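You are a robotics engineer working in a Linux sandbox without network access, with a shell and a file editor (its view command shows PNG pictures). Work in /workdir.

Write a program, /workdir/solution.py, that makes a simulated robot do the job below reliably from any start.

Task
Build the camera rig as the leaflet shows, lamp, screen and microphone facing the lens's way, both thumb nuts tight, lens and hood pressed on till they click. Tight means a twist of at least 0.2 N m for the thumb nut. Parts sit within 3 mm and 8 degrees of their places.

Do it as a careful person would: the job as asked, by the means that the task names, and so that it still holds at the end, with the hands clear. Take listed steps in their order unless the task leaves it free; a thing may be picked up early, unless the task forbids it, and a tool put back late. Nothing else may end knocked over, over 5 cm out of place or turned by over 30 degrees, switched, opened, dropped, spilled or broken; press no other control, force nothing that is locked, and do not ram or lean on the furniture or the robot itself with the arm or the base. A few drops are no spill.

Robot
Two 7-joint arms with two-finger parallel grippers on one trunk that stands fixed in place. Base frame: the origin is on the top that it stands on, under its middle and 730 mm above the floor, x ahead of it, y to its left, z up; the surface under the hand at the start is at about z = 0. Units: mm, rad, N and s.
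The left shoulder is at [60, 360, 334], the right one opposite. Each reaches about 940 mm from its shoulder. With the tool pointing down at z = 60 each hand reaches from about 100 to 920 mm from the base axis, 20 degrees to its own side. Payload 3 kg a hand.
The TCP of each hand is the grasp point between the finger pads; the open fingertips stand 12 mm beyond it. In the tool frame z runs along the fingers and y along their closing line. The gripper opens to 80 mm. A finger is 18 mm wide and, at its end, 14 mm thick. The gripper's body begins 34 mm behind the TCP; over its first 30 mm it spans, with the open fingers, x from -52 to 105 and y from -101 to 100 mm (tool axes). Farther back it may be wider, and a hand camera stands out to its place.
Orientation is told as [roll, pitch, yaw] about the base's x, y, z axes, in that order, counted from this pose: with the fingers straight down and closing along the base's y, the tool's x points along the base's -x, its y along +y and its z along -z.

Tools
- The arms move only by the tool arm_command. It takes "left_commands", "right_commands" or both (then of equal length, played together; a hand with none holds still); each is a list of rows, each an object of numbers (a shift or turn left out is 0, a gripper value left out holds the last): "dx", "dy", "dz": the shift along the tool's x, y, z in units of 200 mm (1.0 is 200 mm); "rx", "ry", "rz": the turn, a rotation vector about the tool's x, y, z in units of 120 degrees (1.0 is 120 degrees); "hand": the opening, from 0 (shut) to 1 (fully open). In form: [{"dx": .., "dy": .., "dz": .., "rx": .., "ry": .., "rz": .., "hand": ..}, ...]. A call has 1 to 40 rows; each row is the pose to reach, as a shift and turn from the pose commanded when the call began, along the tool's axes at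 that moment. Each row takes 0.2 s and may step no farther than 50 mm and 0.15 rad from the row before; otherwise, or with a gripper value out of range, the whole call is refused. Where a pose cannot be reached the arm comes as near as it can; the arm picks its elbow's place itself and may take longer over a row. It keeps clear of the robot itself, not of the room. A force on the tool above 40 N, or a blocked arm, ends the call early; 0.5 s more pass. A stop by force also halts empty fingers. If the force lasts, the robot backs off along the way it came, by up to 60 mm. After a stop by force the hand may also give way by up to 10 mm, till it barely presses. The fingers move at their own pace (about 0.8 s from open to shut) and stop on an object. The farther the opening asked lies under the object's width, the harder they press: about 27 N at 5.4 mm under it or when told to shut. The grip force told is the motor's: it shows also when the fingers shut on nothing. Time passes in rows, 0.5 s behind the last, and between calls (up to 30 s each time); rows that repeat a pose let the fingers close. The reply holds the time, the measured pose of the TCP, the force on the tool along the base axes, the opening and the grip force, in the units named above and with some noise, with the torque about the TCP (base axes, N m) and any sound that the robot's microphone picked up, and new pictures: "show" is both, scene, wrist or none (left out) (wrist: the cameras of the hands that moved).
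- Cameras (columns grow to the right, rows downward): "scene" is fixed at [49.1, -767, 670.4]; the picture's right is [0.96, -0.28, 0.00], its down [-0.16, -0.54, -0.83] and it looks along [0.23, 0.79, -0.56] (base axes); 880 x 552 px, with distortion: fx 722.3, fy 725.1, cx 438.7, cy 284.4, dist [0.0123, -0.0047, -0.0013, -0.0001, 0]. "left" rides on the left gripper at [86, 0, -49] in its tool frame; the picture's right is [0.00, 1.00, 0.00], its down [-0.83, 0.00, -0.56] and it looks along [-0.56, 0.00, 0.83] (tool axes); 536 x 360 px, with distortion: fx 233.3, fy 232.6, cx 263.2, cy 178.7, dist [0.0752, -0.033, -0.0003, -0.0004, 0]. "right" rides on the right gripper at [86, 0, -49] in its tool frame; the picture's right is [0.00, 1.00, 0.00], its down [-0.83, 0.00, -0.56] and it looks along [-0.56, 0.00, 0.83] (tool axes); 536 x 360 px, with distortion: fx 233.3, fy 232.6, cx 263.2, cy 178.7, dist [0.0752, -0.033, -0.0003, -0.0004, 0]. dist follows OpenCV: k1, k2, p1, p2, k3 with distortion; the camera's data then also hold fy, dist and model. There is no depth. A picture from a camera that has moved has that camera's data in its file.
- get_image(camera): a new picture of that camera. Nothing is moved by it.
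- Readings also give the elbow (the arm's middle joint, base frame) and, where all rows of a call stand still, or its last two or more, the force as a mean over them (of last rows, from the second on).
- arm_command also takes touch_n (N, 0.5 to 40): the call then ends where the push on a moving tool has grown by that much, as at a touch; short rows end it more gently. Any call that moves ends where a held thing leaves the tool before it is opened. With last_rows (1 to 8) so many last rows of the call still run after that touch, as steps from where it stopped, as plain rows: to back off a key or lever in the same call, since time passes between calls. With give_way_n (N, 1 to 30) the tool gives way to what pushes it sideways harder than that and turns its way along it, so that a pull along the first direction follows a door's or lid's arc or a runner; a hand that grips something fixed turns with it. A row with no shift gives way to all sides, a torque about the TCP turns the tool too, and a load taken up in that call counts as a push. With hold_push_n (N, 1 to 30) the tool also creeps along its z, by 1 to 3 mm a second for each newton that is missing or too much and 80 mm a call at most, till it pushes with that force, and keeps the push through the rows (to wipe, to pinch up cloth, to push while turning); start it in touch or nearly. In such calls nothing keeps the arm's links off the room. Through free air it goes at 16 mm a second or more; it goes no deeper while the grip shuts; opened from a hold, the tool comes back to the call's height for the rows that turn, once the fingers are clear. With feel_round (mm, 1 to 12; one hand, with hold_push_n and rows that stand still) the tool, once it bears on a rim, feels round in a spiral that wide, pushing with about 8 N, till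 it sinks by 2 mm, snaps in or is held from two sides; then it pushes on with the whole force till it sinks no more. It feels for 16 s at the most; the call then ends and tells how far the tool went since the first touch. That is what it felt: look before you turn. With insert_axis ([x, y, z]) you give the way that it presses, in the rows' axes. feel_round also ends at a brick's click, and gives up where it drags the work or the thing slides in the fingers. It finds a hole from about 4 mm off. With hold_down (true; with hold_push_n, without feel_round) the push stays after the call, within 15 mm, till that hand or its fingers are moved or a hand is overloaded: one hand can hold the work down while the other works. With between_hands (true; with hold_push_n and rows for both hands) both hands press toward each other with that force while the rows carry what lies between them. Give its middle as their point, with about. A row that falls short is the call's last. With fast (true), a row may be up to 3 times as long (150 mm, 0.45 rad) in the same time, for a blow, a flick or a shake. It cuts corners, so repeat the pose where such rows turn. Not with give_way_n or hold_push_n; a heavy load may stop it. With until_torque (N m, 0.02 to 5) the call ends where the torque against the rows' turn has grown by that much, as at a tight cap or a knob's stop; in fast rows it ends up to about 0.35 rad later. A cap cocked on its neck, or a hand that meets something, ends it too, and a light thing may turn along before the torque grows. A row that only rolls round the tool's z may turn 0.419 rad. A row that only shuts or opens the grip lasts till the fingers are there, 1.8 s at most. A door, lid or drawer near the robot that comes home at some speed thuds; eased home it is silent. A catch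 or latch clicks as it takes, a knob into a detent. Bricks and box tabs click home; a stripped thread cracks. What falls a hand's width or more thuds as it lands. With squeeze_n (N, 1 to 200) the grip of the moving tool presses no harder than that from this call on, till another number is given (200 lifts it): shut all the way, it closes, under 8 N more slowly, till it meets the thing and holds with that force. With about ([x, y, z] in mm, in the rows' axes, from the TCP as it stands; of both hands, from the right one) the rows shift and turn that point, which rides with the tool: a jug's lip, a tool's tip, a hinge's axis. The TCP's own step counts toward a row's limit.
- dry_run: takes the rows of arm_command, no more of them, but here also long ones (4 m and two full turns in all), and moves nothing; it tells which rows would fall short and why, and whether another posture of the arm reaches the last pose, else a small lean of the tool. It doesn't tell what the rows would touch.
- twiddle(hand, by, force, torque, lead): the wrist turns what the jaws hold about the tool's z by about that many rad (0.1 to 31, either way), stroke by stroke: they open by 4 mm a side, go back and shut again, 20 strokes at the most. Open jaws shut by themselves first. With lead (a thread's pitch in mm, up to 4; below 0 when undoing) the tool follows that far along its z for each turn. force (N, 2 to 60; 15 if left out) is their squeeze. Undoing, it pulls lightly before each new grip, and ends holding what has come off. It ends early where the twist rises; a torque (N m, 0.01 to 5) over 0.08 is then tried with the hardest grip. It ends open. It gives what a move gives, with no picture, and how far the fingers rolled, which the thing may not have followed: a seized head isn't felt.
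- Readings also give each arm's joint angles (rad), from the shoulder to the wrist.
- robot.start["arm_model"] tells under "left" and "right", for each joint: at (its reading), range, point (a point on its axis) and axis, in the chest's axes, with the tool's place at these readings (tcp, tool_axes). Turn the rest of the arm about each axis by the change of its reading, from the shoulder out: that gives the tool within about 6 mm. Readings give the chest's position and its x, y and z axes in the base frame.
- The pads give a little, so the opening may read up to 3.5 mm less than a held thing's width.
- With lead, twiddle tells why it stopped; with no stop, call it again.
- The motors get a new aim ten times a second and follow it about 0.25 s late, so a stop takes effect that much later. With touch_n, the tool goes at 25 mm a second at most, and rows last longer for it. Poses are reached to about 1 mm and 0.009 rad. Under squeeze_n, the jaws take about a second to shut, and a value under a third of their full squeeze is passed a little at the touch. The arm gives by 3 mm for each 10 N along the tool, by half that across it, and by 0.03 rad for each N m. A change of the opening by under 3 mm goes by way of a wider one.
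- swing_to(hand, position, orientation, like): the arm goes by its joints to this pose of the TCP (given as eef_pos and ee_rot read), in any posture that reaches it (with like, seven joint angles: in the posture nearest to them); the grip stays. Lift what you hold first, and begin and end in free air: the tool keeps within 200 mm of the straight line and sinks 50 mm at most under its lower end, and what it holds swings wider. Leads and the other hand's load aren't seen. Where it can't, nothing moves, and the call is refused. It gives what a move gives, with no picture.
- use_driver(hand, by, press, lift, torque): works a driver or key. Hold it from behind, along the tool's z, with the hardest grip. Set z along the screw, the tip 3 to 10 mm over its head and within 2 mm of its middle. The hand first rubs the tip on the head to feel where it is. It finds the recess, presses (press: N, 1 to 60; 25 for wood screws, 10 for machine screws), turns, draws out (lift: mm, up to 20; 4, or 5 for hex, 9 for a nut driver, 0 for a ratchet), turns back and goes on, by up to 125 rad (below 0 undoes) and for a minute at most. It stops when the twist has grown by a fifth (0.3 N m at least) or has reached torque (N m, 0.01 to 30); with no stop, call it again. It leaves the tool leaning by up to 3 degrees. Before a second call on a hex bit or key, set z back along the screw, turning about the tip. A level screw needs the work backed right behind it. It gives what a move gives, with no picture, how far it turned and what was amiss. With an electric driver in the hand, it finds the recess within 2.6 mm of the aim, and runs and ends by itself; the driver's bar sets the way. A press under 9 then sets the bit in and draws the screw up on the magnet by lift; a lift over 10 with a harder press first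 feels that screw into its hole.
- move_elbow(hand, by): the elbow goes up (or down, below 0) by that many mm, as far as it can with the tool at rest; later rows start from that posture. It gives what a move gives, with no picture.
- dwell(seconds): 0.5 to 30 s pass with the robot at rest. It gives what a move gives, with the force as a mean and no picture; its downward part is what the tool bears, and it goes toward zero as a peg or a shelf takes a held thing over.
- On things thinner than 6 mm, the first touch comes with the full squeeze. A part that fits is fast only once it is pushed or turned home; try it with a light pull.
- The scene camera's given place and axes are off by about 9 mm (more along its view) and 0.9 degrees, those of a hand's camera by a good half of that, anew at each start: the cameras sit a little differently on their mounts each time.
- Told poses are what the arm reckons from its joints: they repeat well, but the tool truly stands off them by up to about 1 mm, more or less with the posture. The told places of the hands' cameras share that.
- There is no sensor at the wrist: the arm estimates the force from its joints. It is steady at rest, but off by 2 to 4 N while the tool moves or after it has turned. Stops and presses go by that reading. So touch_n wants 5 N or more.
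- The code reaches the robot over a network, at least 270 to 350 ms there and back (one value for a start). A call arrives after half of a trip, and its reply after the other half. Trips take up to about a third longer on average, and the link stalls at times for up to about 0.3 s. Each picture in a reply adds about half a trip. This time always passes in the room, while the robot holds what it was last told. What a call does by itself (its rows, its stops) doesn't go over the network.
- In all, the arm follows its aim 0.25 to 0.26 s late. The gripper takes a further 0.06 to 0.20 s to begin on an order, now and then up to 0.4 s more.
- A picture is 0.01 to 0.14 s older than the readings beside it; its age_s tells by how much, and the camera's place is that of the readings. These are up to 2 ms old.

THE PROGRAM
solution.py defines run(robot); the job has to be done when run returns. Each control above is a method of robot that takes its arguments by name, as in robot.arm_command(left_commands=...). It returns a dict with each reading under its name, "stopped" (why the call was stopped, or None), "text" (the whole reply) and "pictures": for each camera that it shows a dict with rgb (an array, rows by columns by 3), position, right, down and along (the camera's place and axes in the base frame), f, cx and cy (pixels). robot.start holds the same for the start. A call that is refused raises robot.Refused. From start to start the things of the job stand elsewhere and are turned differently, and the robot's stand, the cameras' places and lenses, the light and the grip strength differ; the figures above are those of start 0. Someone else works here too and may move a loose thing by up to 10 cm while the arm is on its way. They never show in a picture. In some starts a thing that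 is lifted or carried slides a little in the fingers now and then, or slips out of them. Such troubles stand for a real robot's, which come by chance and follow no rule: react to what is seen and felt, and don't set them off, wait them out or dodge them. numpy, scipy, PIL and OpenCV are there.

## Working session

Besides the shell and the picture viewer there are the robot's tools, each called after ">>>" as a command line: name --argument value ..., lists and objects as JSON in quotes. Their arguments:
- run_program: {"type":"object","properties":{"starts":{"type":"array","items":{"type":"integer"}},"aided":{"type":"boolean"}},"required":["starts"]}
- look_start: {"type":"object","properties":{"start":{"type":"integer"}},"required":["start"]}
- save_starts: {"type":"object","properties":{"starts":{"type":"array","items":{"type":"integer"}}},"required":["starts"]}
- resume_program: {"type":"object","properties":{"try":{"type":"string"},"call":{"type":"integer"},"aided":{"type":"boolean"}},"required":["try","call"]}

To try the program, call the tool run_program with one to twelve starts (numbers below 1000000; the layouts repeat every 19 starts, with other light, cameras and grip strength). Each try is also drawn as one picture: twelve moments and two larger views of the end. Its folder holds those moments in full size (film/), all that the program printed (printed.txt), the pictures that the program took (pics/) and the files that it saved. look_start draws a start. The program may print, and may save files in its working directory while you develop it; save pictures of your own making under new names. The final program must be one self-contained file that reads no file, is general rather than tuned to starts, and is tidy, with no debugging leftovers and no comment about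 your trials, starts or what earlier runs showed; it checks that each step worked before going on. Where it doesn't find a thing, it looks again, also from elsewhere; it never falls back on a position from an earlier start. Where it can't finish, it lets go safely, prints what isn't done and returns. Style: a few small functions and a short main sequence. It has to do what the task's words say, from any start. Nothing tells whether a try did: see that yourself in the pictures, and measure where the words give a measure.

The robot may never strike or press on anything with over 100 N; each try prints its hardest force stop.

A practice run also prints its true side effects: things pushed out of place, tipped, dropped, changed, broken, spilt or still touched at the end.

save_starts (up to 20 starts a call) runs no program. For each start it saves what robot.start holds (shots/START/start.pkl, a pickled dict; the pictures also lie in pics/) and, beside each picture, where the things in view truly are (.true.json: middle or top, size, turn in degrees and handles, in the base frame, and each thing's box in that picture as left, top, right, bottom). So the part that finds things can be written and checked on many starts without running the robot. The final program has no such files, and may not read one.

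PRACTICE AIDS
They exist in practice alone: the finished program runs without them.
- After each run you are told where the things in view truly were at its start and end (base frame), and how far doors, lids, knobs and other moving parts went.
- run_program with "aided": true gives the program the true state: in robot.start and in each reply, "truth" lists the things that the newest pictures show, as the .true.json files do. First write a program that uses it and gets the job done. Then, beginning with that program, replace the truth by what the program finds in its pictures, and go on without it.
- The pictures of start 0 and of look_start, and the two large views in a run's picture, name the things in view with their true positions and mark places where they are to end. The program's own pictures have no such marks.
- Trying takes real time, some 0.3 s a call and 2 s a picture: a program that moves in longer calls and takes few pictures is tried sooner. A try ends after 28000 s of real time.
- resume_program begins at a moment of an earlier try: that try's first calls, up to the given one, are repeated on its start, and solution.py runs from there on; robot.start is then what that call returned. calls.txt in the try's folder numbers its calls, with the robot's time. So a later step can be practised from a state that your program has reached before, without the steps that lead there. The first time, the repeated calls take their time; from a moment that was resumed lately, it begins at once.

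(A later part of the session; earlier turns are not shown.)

View /workdir/v/a.png

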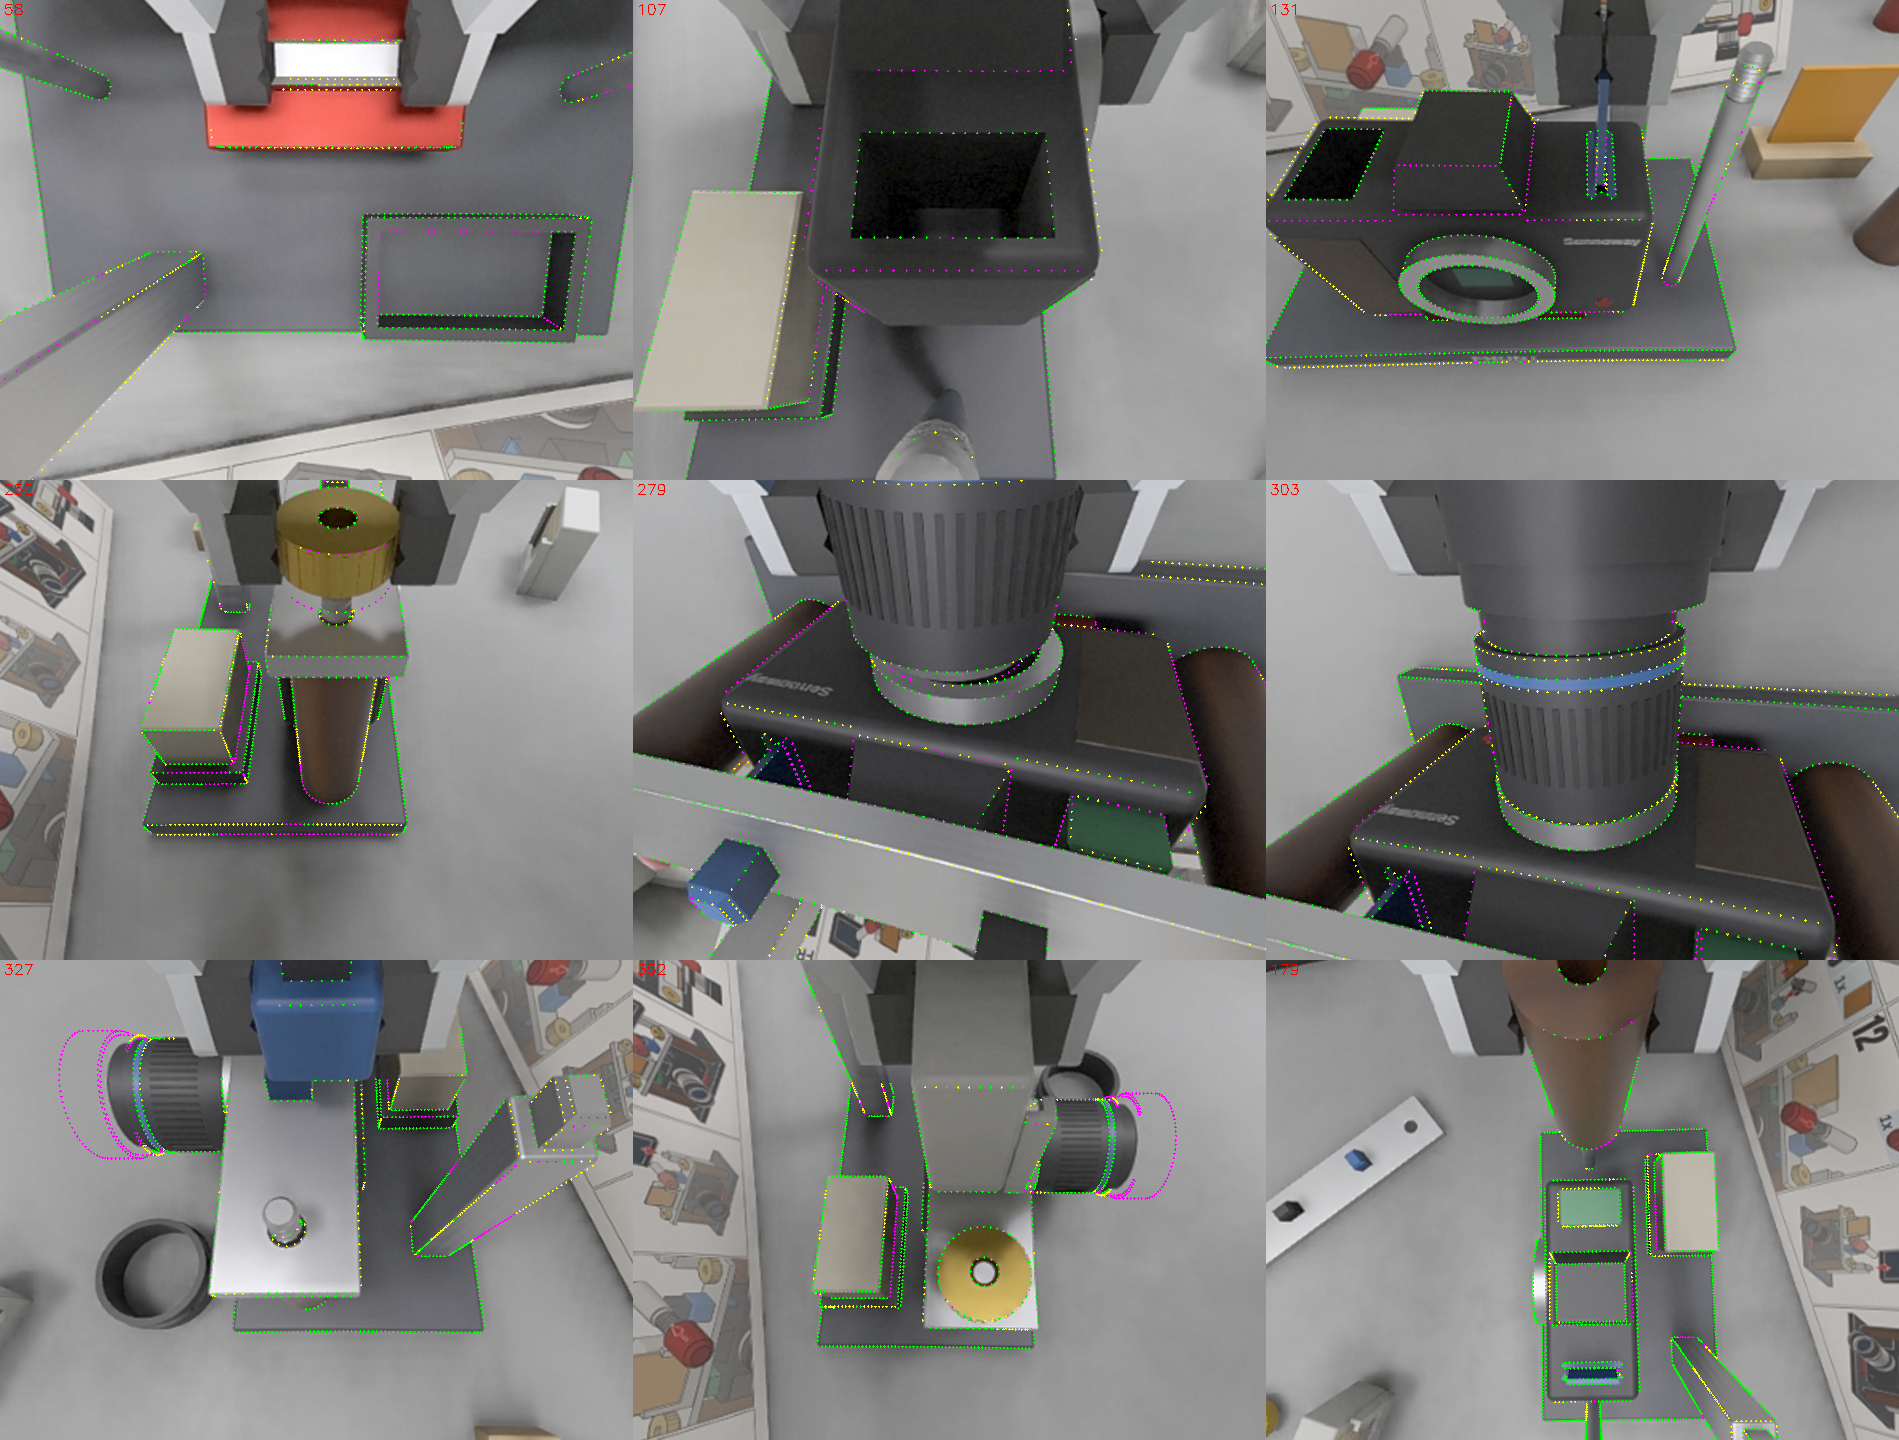

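```bash
cd /workdir; ls; ls dev; wc -l dev/*.py
```

```text
dev
pics
runs
shots
solution.py
start0
v
__pycache__
a_geometry.py
b_shapes.py
base0.py
c_arm.py
cal.pkl
cal9r.npy
cl.sh
crop.py
d_motion.py
devlib.py
e_vision.py
exp1.py
f_parts.py
g_survey.py
h_find.py
harness.py
i_bench.py
j_plan.py
k_hands.py
kin0.py
l_steps.py
model9.pkl
model9.py
replay.py
simplan.py
survey0.py
top.py
tour.py
vis0.py
    76 dev/a_geometry.py
   128 dev/b_shapes.py
    37 dev/base0.py
    99 dev/c_arm.py
    14 dev/crop.py
   171 dev/d_motion.py
    94 dev/devlib.py
   300 dev/e_vision.py
    34 dev/exp1.py
    58 dev/f_parts.py
    71 dev/g_survey.py
   152 dev/h_find.py
    48 dev/harness.py
   125 dev/i_bench.py
   134 dev/j_plan.py
    56 dev/k_hands.py
    31 dev/kin0.py
    24 dev/l_steps.py
    55 dev/model9.py
    29 dev/replay.py
    24 dev/simplan.py
    26 dev/survey0.py
    15 dev/top.py
    47 dev/tour.py
    55 dev/vis0.py
  1903 total
```

```bash
cd /workdir/dev; cat a_geometry.py b_shapes.py c_arm.py d_motion.py
```

```text
import itertools

from harness import log, snapshot  # dev
import cv2
import numpy as np
from scipy import ndimage
from scipy.optimize import least_squares
from scipy.spatial import cKDTree
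from scipy.spatial.transform import Rotation

# ---------------------------------------------------------------- poses (4 x 4, mm)

X, Y, Z = np.eye(3)
RNG = np.random.default_rng(0)


class Trouble(Exception):
    """A step did not work out."""


def frame(p=(0, 0, 0), R=np.eye(3)):
    T = np.eye(4)
    T[:3, :3], T[:3, 3] = R, p
    return T


def shift(x=0.0, y=0.0, z=0.0):
    return frame((x, y, z))


def turn(axis, degrees):
    return frame(R=Rotation.from_rotvec(np.radians(degrees) * axis).as_matrix())


def nudge(v):
    """Pose from a shift (mm) and a rotation vector (degrees)."""
    return frame(v[:3], Rotation.from_rotvec(np.radians(v[3:])).as_matrix())


def inv(T):
    return np.linalg.inv(T)


def apply(T, points):
    return points @ np.swapaxes(T[..., :3, :3], -1, -2) + (T[:3, 3] if T.ndim == 2 else T[..., None, :3, 3])


def moved(T, offset):
    T = T.copy()
    T[..., :3, 3] += offset
    return T


def unit(v):
    return v / np.maximum(np.linalg.norm(v, axis=-1, keepdims=True), 1e-9)


def gap(A, B):
    """Shift (mm) and rotation vector (degrees) from A to B in A's axes."""
    D = inv(A) @ B
    return np.r_[D[:3, 3], np.degrees(Rotation.from_matrix(D[:3, :3]).as_rotvec())]


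def heading(T):
    return np.degrees(np.arctan2(T[1, 0], T[0, 0]))


def span(lo, hi, step):
    return np.linspace(lo, hi, int(np.ceil(abs(hi - lo) / step)) + 1)


def grid(*axes):
    return np.stack(np.meshgrid(*axes, indexing='ij'), -1).reshape(-1, len(axes))


TOOL_DOWN = turn(Y, 180)
from a_geometry import *
# ---------------------------------------------------------------- shapes made of blocks and cylinders

# Colours as seen beside the grey table, which counts as (1, 1, 1).
PALETTE = dict(table=(.92, .92, .92), black=(.35, .35, .37), hole=(.15, .15, .16), slate=(.47, .48, .52), steel=(1.25, 1.25, 1.28),
               white=(1.38, 1.37, 1.35), beige=(1.25, 1.19, 1.05), wood=(1.0, .82, .61), gold=(1.2, 1.0, .5), amber=(1.45, .88, .32),
               red=(.98, .36, .32), brown=(.67, .5, .43), green=(.45, .84, .58), blue=(.43, .6, .96), screen=(.44, .5, .63),
               glass=(.07, .09, .2), leds=(1.3, 1.2, 1.0), vents=(.8, .8, .82), open=(.6, .6, .6))
COLOURS = np.array(list(PALETTE.values()), np.float32)
UNSURE = [list(PALETTE).index(name) for name in ('steel', 'open')]
EDGE_STEP = 2.0


class Solid:
    """A block (narrower at the top by taper) or an upright cylinder, with softened edges."""

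    def __init__(self, place, half, colour, soft, taper=0.0, is_round=False):
        self.place, self.half, self.soft, self.taper, self.is_round = place, np.array(half, float), soft, taper, is_round
        self.colour = list(PALETTE).index(colour)
        slope = taper / (2 * half[2])
        self.normals = unit(np.array([X + slope * Z, -X + slope * Z, Y + slope * Z, -Y + slope * Z, Z, -Z]))
        self.depths = (self.normals * (np.array([X, -X, Y, -Y, Z, -Z]) * self.corner(np.array([1, 1, 0])) + [0, 0, 1] * np.array([[0]] * 4 + [[1], [-1]]) * half[2])).sum(1)
        rim = self.ring(half[0], 8) if is_round else grid((-1, 1), (-1, 1), (0,))
        self.hull = apply(place, self.corner(np.vstack([rim + Z, rim - Z])))

    def corner(self, signs):
        """Points given by shares (-1 to 1) of the half sizes."""
        return signs * (self.half - self.taper * (signs[..., 2:] + 1) / 2 * [1, 1, 0])

    def ring(self, radius, step):
        angle = np.linspace(0, 2 * np.pi, max(12, int(2 * np.pi * radius / step)), endpoint=False)
        return np.c_[np.cos(angle), np.sin(angle), 0 * angle]

    def edges(self):
        """Rows of: centre of the softened edge, tangent, the two face normals, radius, side (of a cylinder's outline)."""
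        rows = []

        def add(points, tangent, a, b, radius, side=0):
            one = np.ones((len(points), 1))
            core = points - (not side) * radius * (a + b) / (1 + (one * a * b).sum(1, keepdims=True))
            R = self.place[:3, :3].T
            rows.append(np.c_[apply(self.place, core), one * tangent @ R, one * a @ R, one * b @ R, one * radius, one * side])

        def shares(length):
            count = int(max(length - 2 * self.soft - 1, 0) / EDGE_STEP + 0.5)
            return ((np.arange(count) + 0.5) / max(count, 1) * 2 - 1)[:, None] * (1 - (2 * self.soft + 1) / length)

        if self.is_round:
            out = self.ring(self.half[0], EDGE_STEP)
            for sign in (1, -1):
                add(out * self.half[0] + sign * self.half[2] * Z, np.cross(Z, out), out, sign * Z, self.soft)
                add(shares(2 * self.half[2]) * self.half[2] * Z, Z, X, Y, self.half[0], sign)
        else:
            faces = np.array([X, -X, Y, -Y, Z, -Z])
            for i, j in itertools.combinations(range(6), 2):
                along = np.abs(np.cross(faces[i], faces[j]))
                if along.any():
                    points = self.corner(faces[i] + faces[j] + shares(2 * self.half @ along) * along)
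                    add(points, unit(np.cross(self.normals[i], self.normals[j])), self.normals[i], self.normals[j], self.soft)
        return np.vstack(rows)

    def skin(self, step):
        """Rows of: surface point, normal, colour."""
        if self.is_round:
            radius, _, height = self.half
            out = self.ring(radius, step)
            sheets = [(out * radius + z * Z, out) for z in span(-height, height, step)]
            sheets += [(self.ring(r, step) * r + sign * height * Z, sign * Z) for r in span(0.5, radius - 0.5, step) for sign in (1, -1)]
        else:
            sheets = [(self.corner(grid(*[span(-1, 1, step / self.half[k]) if k != i // 2 else [1 - 2 * (i % 2)] for k in range(3)])), normal)
                      for i, normal in enumerate(self.normals)]
        return np.vstack([np.c_[apply(self.place, p), np.broadcast_to(n, p.shape) @ self.place[:3, :3].T, np.full(len(p), self.colour)]
                          for p, n in sheets])

    def depth(self, points):
        """About how far the points are outside (below 0: inside)."""
        p = apply(inv(self.place), points)
        flat = (p @ self.normals.T - self.depths).max(-1)
        return np.maximum(flat, np.hypot(p[..., 0], p[..., 1]) - self.half[0]) if self.is_round else flat


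def block(x, y, z, colour, soft=0.3, taper=0.0):
    """A block from its extents, each (low, high) or a half width."""
    lo, hi = np.array([(-e, e) if np.isscalar(e) else e for e in (x, y, z)], float).T
    return Solid(shift(*(lo + hi) / 2), (hi - lo) / 2, colour, soft, taper)


def cylinder(radius, z, colour, soft=0.2, at=np.eye(4)):
    return Solid(at @ shift(z=sum(z) / 2), (radius, radius, (z[1] - z[0]) / 2), colour, soft, is_round=True)


class Shape:
    """A rigid thing: its solids, their edges and points on its surface."""

    def __init__(self, *solids, step=3.0):
        self.solids = solids
        self.edges = np.vstack([s.edges() for s in solids])
        self.main_edges = np.vstack([s.edges() for s in solids if s.half.min() > 1 or s is solids[0]])
        self.local = np.array([inv(s.place) for s in solids])
        self.normals, self.depths = np.array([s.normals for s in solids]), np.array([s.depths for s in solids])
        self.radii = np.array([s.half[0] if s.is_round else 1e4 for s in solids])
        self.colours = np.array([s.colour for s in solids])
        skin = np.vstack([s.skin(step) for s in solids])
        self.skin = skin[self.depth(skin[:, :3] + 0.05 * skin[:, 3:6]) > 0]
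        self.points = self.skin[:, :3]
        self.centre = (self.points.min(0) + self.points.max(0)) / 2
        self.radius = np.linalg.norm(self.points - self.centre, axis=1).max()

    def depth(self, points):
        return np.min([s.depth(points) for s in self.solids], 0)

    def cast(self, origin, rays):
        """Where rays (origin + t * ray) first meet the shape: t (or infinity), the colour and the normal."""
        o = self.local[:, :3, :3] @ origin + self.local[:, :3, 3]
        d = rays @ self.local[:, :3, :3].transpose(0, 2, 1)
        rate = self.normals @ d.transpose(0, 2, 1) + 1e-12
        t = (self.depths - (self.normals @ o[..., None])[..., 0])[..., None] / rate
        entries = np.where(rate < 0, t, -np.inf)
        a, b = d[..., 0] ** 2 + d[..., 1] ** 2 + 1e-12, d[..., 0] * o[:, None, 0] + d[..., 1] * o[:, None, 1]
        square = b * b - a * (o[:, 0] ** 2 + o[:, 1] ** 2 - self.radii ** 2)[:, None]
        root = np.sqrt(np.abs(square))
        wall = (-b - root) / a
        enter, leave = np.maximum(entries.max(1), wall), np.minimum(np.where(rate > 0, t, np.inf).min(1), (root - b) / a)
        enter[(square < 0) | (enter > leave) | (enter < 0)] = np.inf
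        k, n = enter.argmin(0), np.arange(len(rays))
        normal = np.where((enter[k, n] == wall[k, n])[:, None], unit((o[k] + wall[k, n, None] * d[k, n]) * [1, 1, 0]),
                          self.normals[k, entries[k, :, n].argmax(1)])
        return enter[k, n], self.colours[k], (normal[:, None] @ self.local[k, :3, :3])[:, 0]
from a_geometry import *
# ---------------------------------------------------------------- the arm's shape and kinematics


def balls(xs, ys, zs, radius):
    centres = grid(np.atleast_1d(xs), np.atleast_1d(ys), np.atleast_1d(zs))
    return np.c_[centres, np.full(len(centres), radius)]


HAND_BALLS = np.vstack([
    balls((-10, 10), span(-94, 94, 10), -42, 8.5), balls(0, span(-84, 84, 14), (-56, -74), 20),
    balls(0, span(-82, 82, 16), -96, 24), balls(0, 0, (-95, -110), 36), balls(0, 0, (-135, -165), 50),
    balls(0, (-50, -72, -92), -118, 14), balls(45, 45, -135, 32),
    balls(-41, (-7, 7), (-53, -63, -73), 13.5), balls(92, 0, -63, 22),
    *[balls(x, 0, -92 + 0.44 * (x - 30), 8) for x in span(30, 80, 8)]])
FINGER_BALLS = np.vstack([
    balls((-6, 0, 6), (3.5, 10.5), (8.5, 3, -3), 3.7), balls((-5, 0, 5), 13, -10, 5),
    balls((-5, 5), 16, -17, 6.5), balls((-4, 4), 19, (-25, -32), 8)])


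def hand_balls(opening):
    """Spheres (x, y, z, radius) that cover the gripper, in the tool frame."""
    finger = FINGER_BALLS + [0, opening / 2, 0, 0]
    return np.vstack([HAND_BALLS, finger, finger * [1, -1, 1, 1]])


class Chain:
    """Forward and inverse kinematics of one arm, for many postures at once."""

    def __init__(self, start, side):
        model = start['arm_model'][side]
        chest = frame(start['chest position'], np.array(start['chest axes']).T)
        self.at, self.limits = np.array(model['at']), np.array(model['range'])
        self.points = apply(chest, np.array(model['point']))
        self.axes = unit(np.array(model['axis']) @ chest[:3, :3].T)
        self.tool = chest @ frame(model['tcp'], Rotation.from_matrix(np.array(model['tool_axes']).T).as_matrix())
        self.cross = np.array([np.cross(np.eye(3), axis) for axis in self.axes])

    def forward(self, q):
        """Tool poses, joint places and joint axes."""
        R, t, places, axes = np.eye(3)[None].repeat(len(q), 0), np.zeros((len(q), 3)), [], []
        for point, axis, K, angle in zip(self.points, self.axes, self.cross, (q - self.at).T[..., None, None]):
            places.append(R @ point + t)
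            axes.append(R @ axis)
            R = R @ (np.eye(3) + np.sin(angle) * K + (1 - np.cos(angle)) * (K @ K))
            t = places[-1] - R @ point
        T = np.eye(4)[None].repeat(len(q), 0)
        T[:, :3, :3], T[:, :3, 3] = R, t
        return T @ self.tool, np.stack(places, 1), np.stack(axes, 1)

    def slack(self, q):
        return np.minimum(q - self.limits[:, 0], self.limits[:, 1] - q).min(-1)

    def solve(self, goals, q, rounds=12, relax=0.0):
        """Postures near q for the goals, and whether they reach; relax draws them off the joint limits."""
        middle, half = self.limits.mean(1), np.ptp(self.limits, axis=1) / 2
        for left in range(rounds, -1, -1):
            T, places, axes = self.forward(q)
            twist = Rotation.from_matrix(goals[..., :3, :3] @ T[:, :3, :3].transpose(0, 2, 1)).as_rotvec()
            error = np.c_[(goals[..., :3, 3] - T[:, :3, 3]) / 300, twist]
            if not left:
                return q, np.linalg.norm(error, axis=1) < 0.003
            Jt = np.concatenate([np.cross(axes, T[:, None, :3, 3] - places) / 300, axes], 2)
            J = Jt.transpose(0, 2, 1)
            u = (q - middle) / half
            pull = -relax * (left > 3) * (u ** 7 + [0, 0, 0.4, 0, 0.1, 0, 0] * u)
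            rest = error[..., None] - J @ pull[..., None]
            step = (Jt @ np.linalg.solve(J @ Jt + 1e-3 * np.eye(6), rest))[..., 0] + pull
            step /= np.maximum(1, np.abs(step).max(1) / 0.5)[:, None]
            q = np.clip(q + step, self.limits[:, 0] + 0.03, self.limits[:, 1] - 0.03)

    def seeds(self, goals):
        """Elbow-up postures that face the goals: three elbow leans and two wrist turns for each."""
        out = goals[:, :3, 3] - 150 * goals[:, :3, 2] - self.points[0]
        bearing, sign = np.arctan2(out[:, 1], out[:, 0]), self.axes[0, 2]
        yaw = np.arctan2(-goals[:, 0, 1], goals[:, 1, 1])
        roll = (sign * (bearing - yaw) + 0.785 + np.pi) % (2 * np.pi) - np.pi - 0.785
        rolls = (np.clip(roll, -3.4, 1.8), np.clip(roll - 2 * np.pi * np.sign(roll + 0.785), -3.4, 1.8))
        one = np.ones(len(goals))
        return np.stack([np.stack([sign * bearing - lean, -0.2 * one, lean * one, 2.3 * one, 0 * one, one, r], 1)
                         for lean in (0, -0.8, 0.8) for r in rolls], 1)

    def link_balls(self, q):
        """Tool poses and spheres that cover the shoulder, upper arm, forearm and wrist."""
        T, P, A = self.forward(q)
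        along = unit(P[:, 5] - P[:, 3])
        down = T[:, :3, 2]
        wrist = P[:, 6] - 107 * down
        spheres = [(P[:, 1] + s * A[:, 1], 66) for s in (-74, 0, 74)]
        spheres += [(P[:, 1] + s * (P[:, 2] - P[:, 1]), 68) for s in (0.3, 0.55, 0.8)]
        spheres += [(P[:, 3] + s * A[:, 3], 66) for s in (-55, 0, 55)]
        spheres += [(P[:, 5] - s * np.sign((along * A[:, 4]).sum(1))[:, None] * A[:, 4], 66) for s in (300, 235, 170)]
        spheres += [(P[:, 5] - s * along + t * A[:, 5], 60) for s in (0, 85) for t in (-65, 0, 65)]
        spheres += [(wrist, 56), (wrist - 40 * down, 52)]
        return T, np.stack([np.c_[c, np.full(len(q), r)] for c, r in spheres], 1)

    def trunk_balls(self):
        x, y, _ = self.points[0]
        return np.vstack([balls(x, y, (25, 70), 80), balls(x, y, (120, 160, 200), 66), balls(x, y, 260, 90), balls((x - 90, x - 45), (y - 40, y + 40), 25, 66)])
from c_arm import *
# ---------------------------------------------------------------- obstacles and moving

CAMERA_MOUNT = frame((86, 0, -49), Rotation.from_matrix(np.array([[0, 1, 0], [-0.8274, 0, -0.5617], [-0.5617, 0, 0.8274]]).T).as_matrix())
FAR = 30.0


class Mount:
    """Where a hand camera sits in its tool's frame."""
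    local = CAMERA_MOUNT


class Obstacles:
    """Surface points of things, flat bounds (normal, offset) and spheres of the robot."""

    def __init__(self, points, bounds, spheres):
        self.tree, self.bounds, self.spheres = cKDTree(points, leafsize=32, balanced_tree=False), bounds, spheres

    def room(self, centres, radii):
        """Least gap (FAR at most) between each set of spheres and the things and bounds."""
        gaps = (centres @ self.bounds[:, :3].T - self.bounds[:, 3]).min(-1) - radii
        for pick in (radii < 10, (radii >= 10) & (radii < 40), radii >= 40):
            if pick.any():
                found = self.tree.query(centres[:, pick], distance_upper_bound=radii[pick].max() + FAR)[0]
                gaps[:, pick] = np.minimum(gaps[:, pick], found - radii[pick])
        return np.minimum(gaps.min(1), FAR)

    def hand_room(self, poses, shape):
        return self.room(apply(poses, shape[:, :3]), shape[:, 3])

    def arm_room(self, chain, q, shape):
        """Least gap of hand and links, with some extra berth for the links and round the robot."""
        T, links = chain.link_balls(q)
        hand = apply(T, shape[:, :3])
        gaps = np.minimum(self.room(hand, shape[:, 3]), self.room(links[:, 3:, :3], links[0, 3:, 3]) - 12)
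        coarse = np.concatenate([links, np.c_[hand, np.tile(shape[:, 3:], (len(q), 1, 1))][:, ::5]], 1)
        for own, others in ((coarse[:, 3:], self.spheres[None]), (coarse[:, 12:], chain.trunk_balls()[None]), (coarse[:, 12:], links[:, :4])):
            apart = np.linalg.norm(own[:, :, None, :3] - others[:, None, :, :3], axis=-1) - own[:, :, None, 3] - others[:, None, :, 3]
            gaps = np.minimum(gaps, apart.min((1, 2)) - 10)
        return gaps


def between(A, B, step, degrees):
    """Poses along the straight way from A (left out) to B."""
    v = gap(A, B)
    n = int(np.ceil(max(np.linalg.norm(v[:3]) / step, np.linalg.norm(v[3:]) / degrees, 1e-6)))
    return [A @ nudge(v * i / n) for i in range(1, n + 1)]


def find_path(chain, start, goal, clear):
    """Postures that lead from start to goal by straight joint moves, all passing clear(); None if there are none."""
    def free(a, b):
        steps = span(0, 1, 0.03 / max(np.abs(b - a).max(), 0.03))
        return all(clear(a + s[:, None] * (b - a)).all() for s in (steps[::4], steps))

    def raised(q, rise):
        up, ok = chain.solve(moved(chain.forward(q[None])[0], rise), q[None])
        return up[0] if ok[0] and free(q, up[0]) else None

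    if free(start, goal):
        return [goal]
    trees = [[[start]], [[goal]]]
    for rise in ((0, 0, 60), (0, 0, 140), (-70, 0, 110), (0, 0, 240), (-120, 0, 200)):
        for near, far in (trees, trees[::-1]):
            up = raised(near[0][0], rise)
            if up is not None:
                near.append([near[0][0], up])
    ways = sorted((a + b[::-1] for a in trees[0] for b in trees[1]), key=lambda w: np.abs(np.diff(w, axis=0)).max(1).sum() + 0.5 * len(w))
    for way in ways:
        joint = 1 if len(way) == 4 or (len(way) == 3 and any(way[1] is a[-1] for a in trees[0])) else 0
        if free(way[joint], way[joint + 1]):
            return way[1:]
    for _ in range(60):
        a, b = (tree[RNG.integers(len(tree))] for tree in trees)
        via = np.clip((a[-1] + b[-1]) / 2 + RNG.normal(0, 0.4, 7) - [0, 0.3, 0, 0, 0, 0, 0], *(chain.limits + [0.1, -0.1]).T)
        if clear(via[None])[0] and free(a[-1], via) and free(via, b[-1]):
            return (a + [via] + b[::-1])[1:]
    return None


class Arm:
    """One arm with its gripper and camera."""

    def __init__(self, robot, side):
        self.robot, self.side, self.chain = robot, side, Chain(robot.start, side)
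        self.mount, self.outward = Mount(), 1 if side == 'left' else -1
        self.load = np.zeros((0, 4))
        self.read(robot.start)
        self.aim = self.pose

    def read(self, reply):
        self.reply = reply
        value = lambda name: np.array(reply[f'{self.side}_{name}'], float)
        self.pose = frame(value('eef_pos'), Rotation.from_euler('xyz', value('ee_rot')).as_matrix()) @ TOOL_DOWN
        self.q, self.force, self.torque = value('joint angles'), value('force'), value('wrist_torque')
        self.opening = float(value('opening'))
        return reply

    def shape(self):
        return np.vstack([hand_balls(self.opening), self.load])

    def spheres(self):
        """Coarse cover of the whole arm, for the other one to avoid."""
        T, links = self.chain.link_balls(self.q[None])
        hand = np.vstack([balls(0, span(-70, 70, 35), -70, 52), balls(0, (-30, 30), -10, 40), balls((-40, 55, 92), 0, -65, 30),
                          balls(0, 0, -135, 70), self.load[::10] + [0, 0, 0, 10]])
        return np.vstack([self.chain.trunk_balls(), links[0], np.c_[apply(T[0], hand[:, :3]), hand[:, 3]]])

    def follow(self, poses, opening=None, **options):
        """Plays the poses as rows of one call."""
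        rows = []
        for T in poses:
            v = gap(self.aim, T) / [200, 200, 200, 120, 120, 120]
            rows.append(dict(zip(('dx', 'dy', 'dz', 'rx', 'ry', 'rz'), v.tolist())))
            if opening is not None:
                rows[-1]['hand'] = float(np.clip(opening / 80, 0, 1))
        reply = self.read(self.robot.arm_command(**{self.side + '_commands': rows}, **options))
        self.aim = self.pose if reply['stopped'] else poses[-1]
        return reply

    def move(self, *goals, step=30, **options):
        """Goes straight from goal to goal."""
        poses = [pose for a, b in zip((self.aim, *goals), goals) for pose in between(a, b, step, 7)]
        for i in range(0, len(poses), 36):
            reply = self.follow(poses[i:i + 36], **options)
            if reply['stopped']:
                break
        return reply

    def ease_to(self, goal):
        """A small correction, which stops at a touch."""
        if np.abs(gap(self.aim, goal)).max() > 25 or self.move(goal, step=4, touch_n=9)['stopped']:
            raise Trouble(f'the {self.side} hand cannot get to its place')

    def set_opening(self, opening):
        return self.follow([self.aim], opening)

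    def swing(self, q):
        T = self.chain.forward(q[None])[0][0]
        angles = Rotation.from_matrix((T @ TOOL_DOWN)[:3, :3]).as_euler('xyz')
        reply = self.read(self.robot.swing_to(hand=self.side, position=T[:3, 3].tolist(), orientation=angles.tolist(), like=q.tolist()))
        self.aim = self.pose if reply['stopped'] else T
        return reply

    def postures(self, goals, obstacles, shape, margin):
        """For each goal the best clear posture and its cost (infinite where there is none)."""
        seeds = np.concatenate([self.chain.seeds(goals), np.tile(self.q, (len(goals), 1, 1))], 1)
        q, ok = self.chain.solve(np.repeat(goals, seeds.shape[1], 0), seeds.reshape(-1, 7), 18, 0.5)
        ok &= self.chain.slack(q) > 0.1
        if ok.any():
            ok[ok] = obstacles.arm_room(self.chain, q[ok], shape) > margin
        cost = 0.25 * np.abs(q - self.q).max(1) + 3 * np.maximum(0, 0.5 - self.chain.slack(q)) + 0.3 * np.abs(q[:, 2])
        cost = np.where(ok, cost + np.maximum(0, 0.9 - q[:, 3]), np.inf).reshape(len(goals), -1)
        best = cost.argmin(1)
        return q.reshape(len(goals), -1, 7)[np.arange(len(goals)), best], cost.min(1)

    def travel(self, q, obstacles):
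        """Goes to a posture on a clear way; False if there is none."""
        shape = self.shape()
        ends = np.array([self.q, q])
        tight = obstacles.arm_room(self.chain, ends, shape) - 1.5

        def clear(qs):
            apart = np.abs(qs[:, None] - ends).max(2)
            return obstacles.arm_room(self.chain, qs, shape) > np.minimum(14, (tight + 40 * apart).min(1))

        path = find_path(self.chain, self.q, q, clear)
        for waypoint in path or ():
            if self.swing(waypoint)['stopped']:
                raise Trouble(f'the {self.side} arm was stopped on its way')
        return path is not None
```

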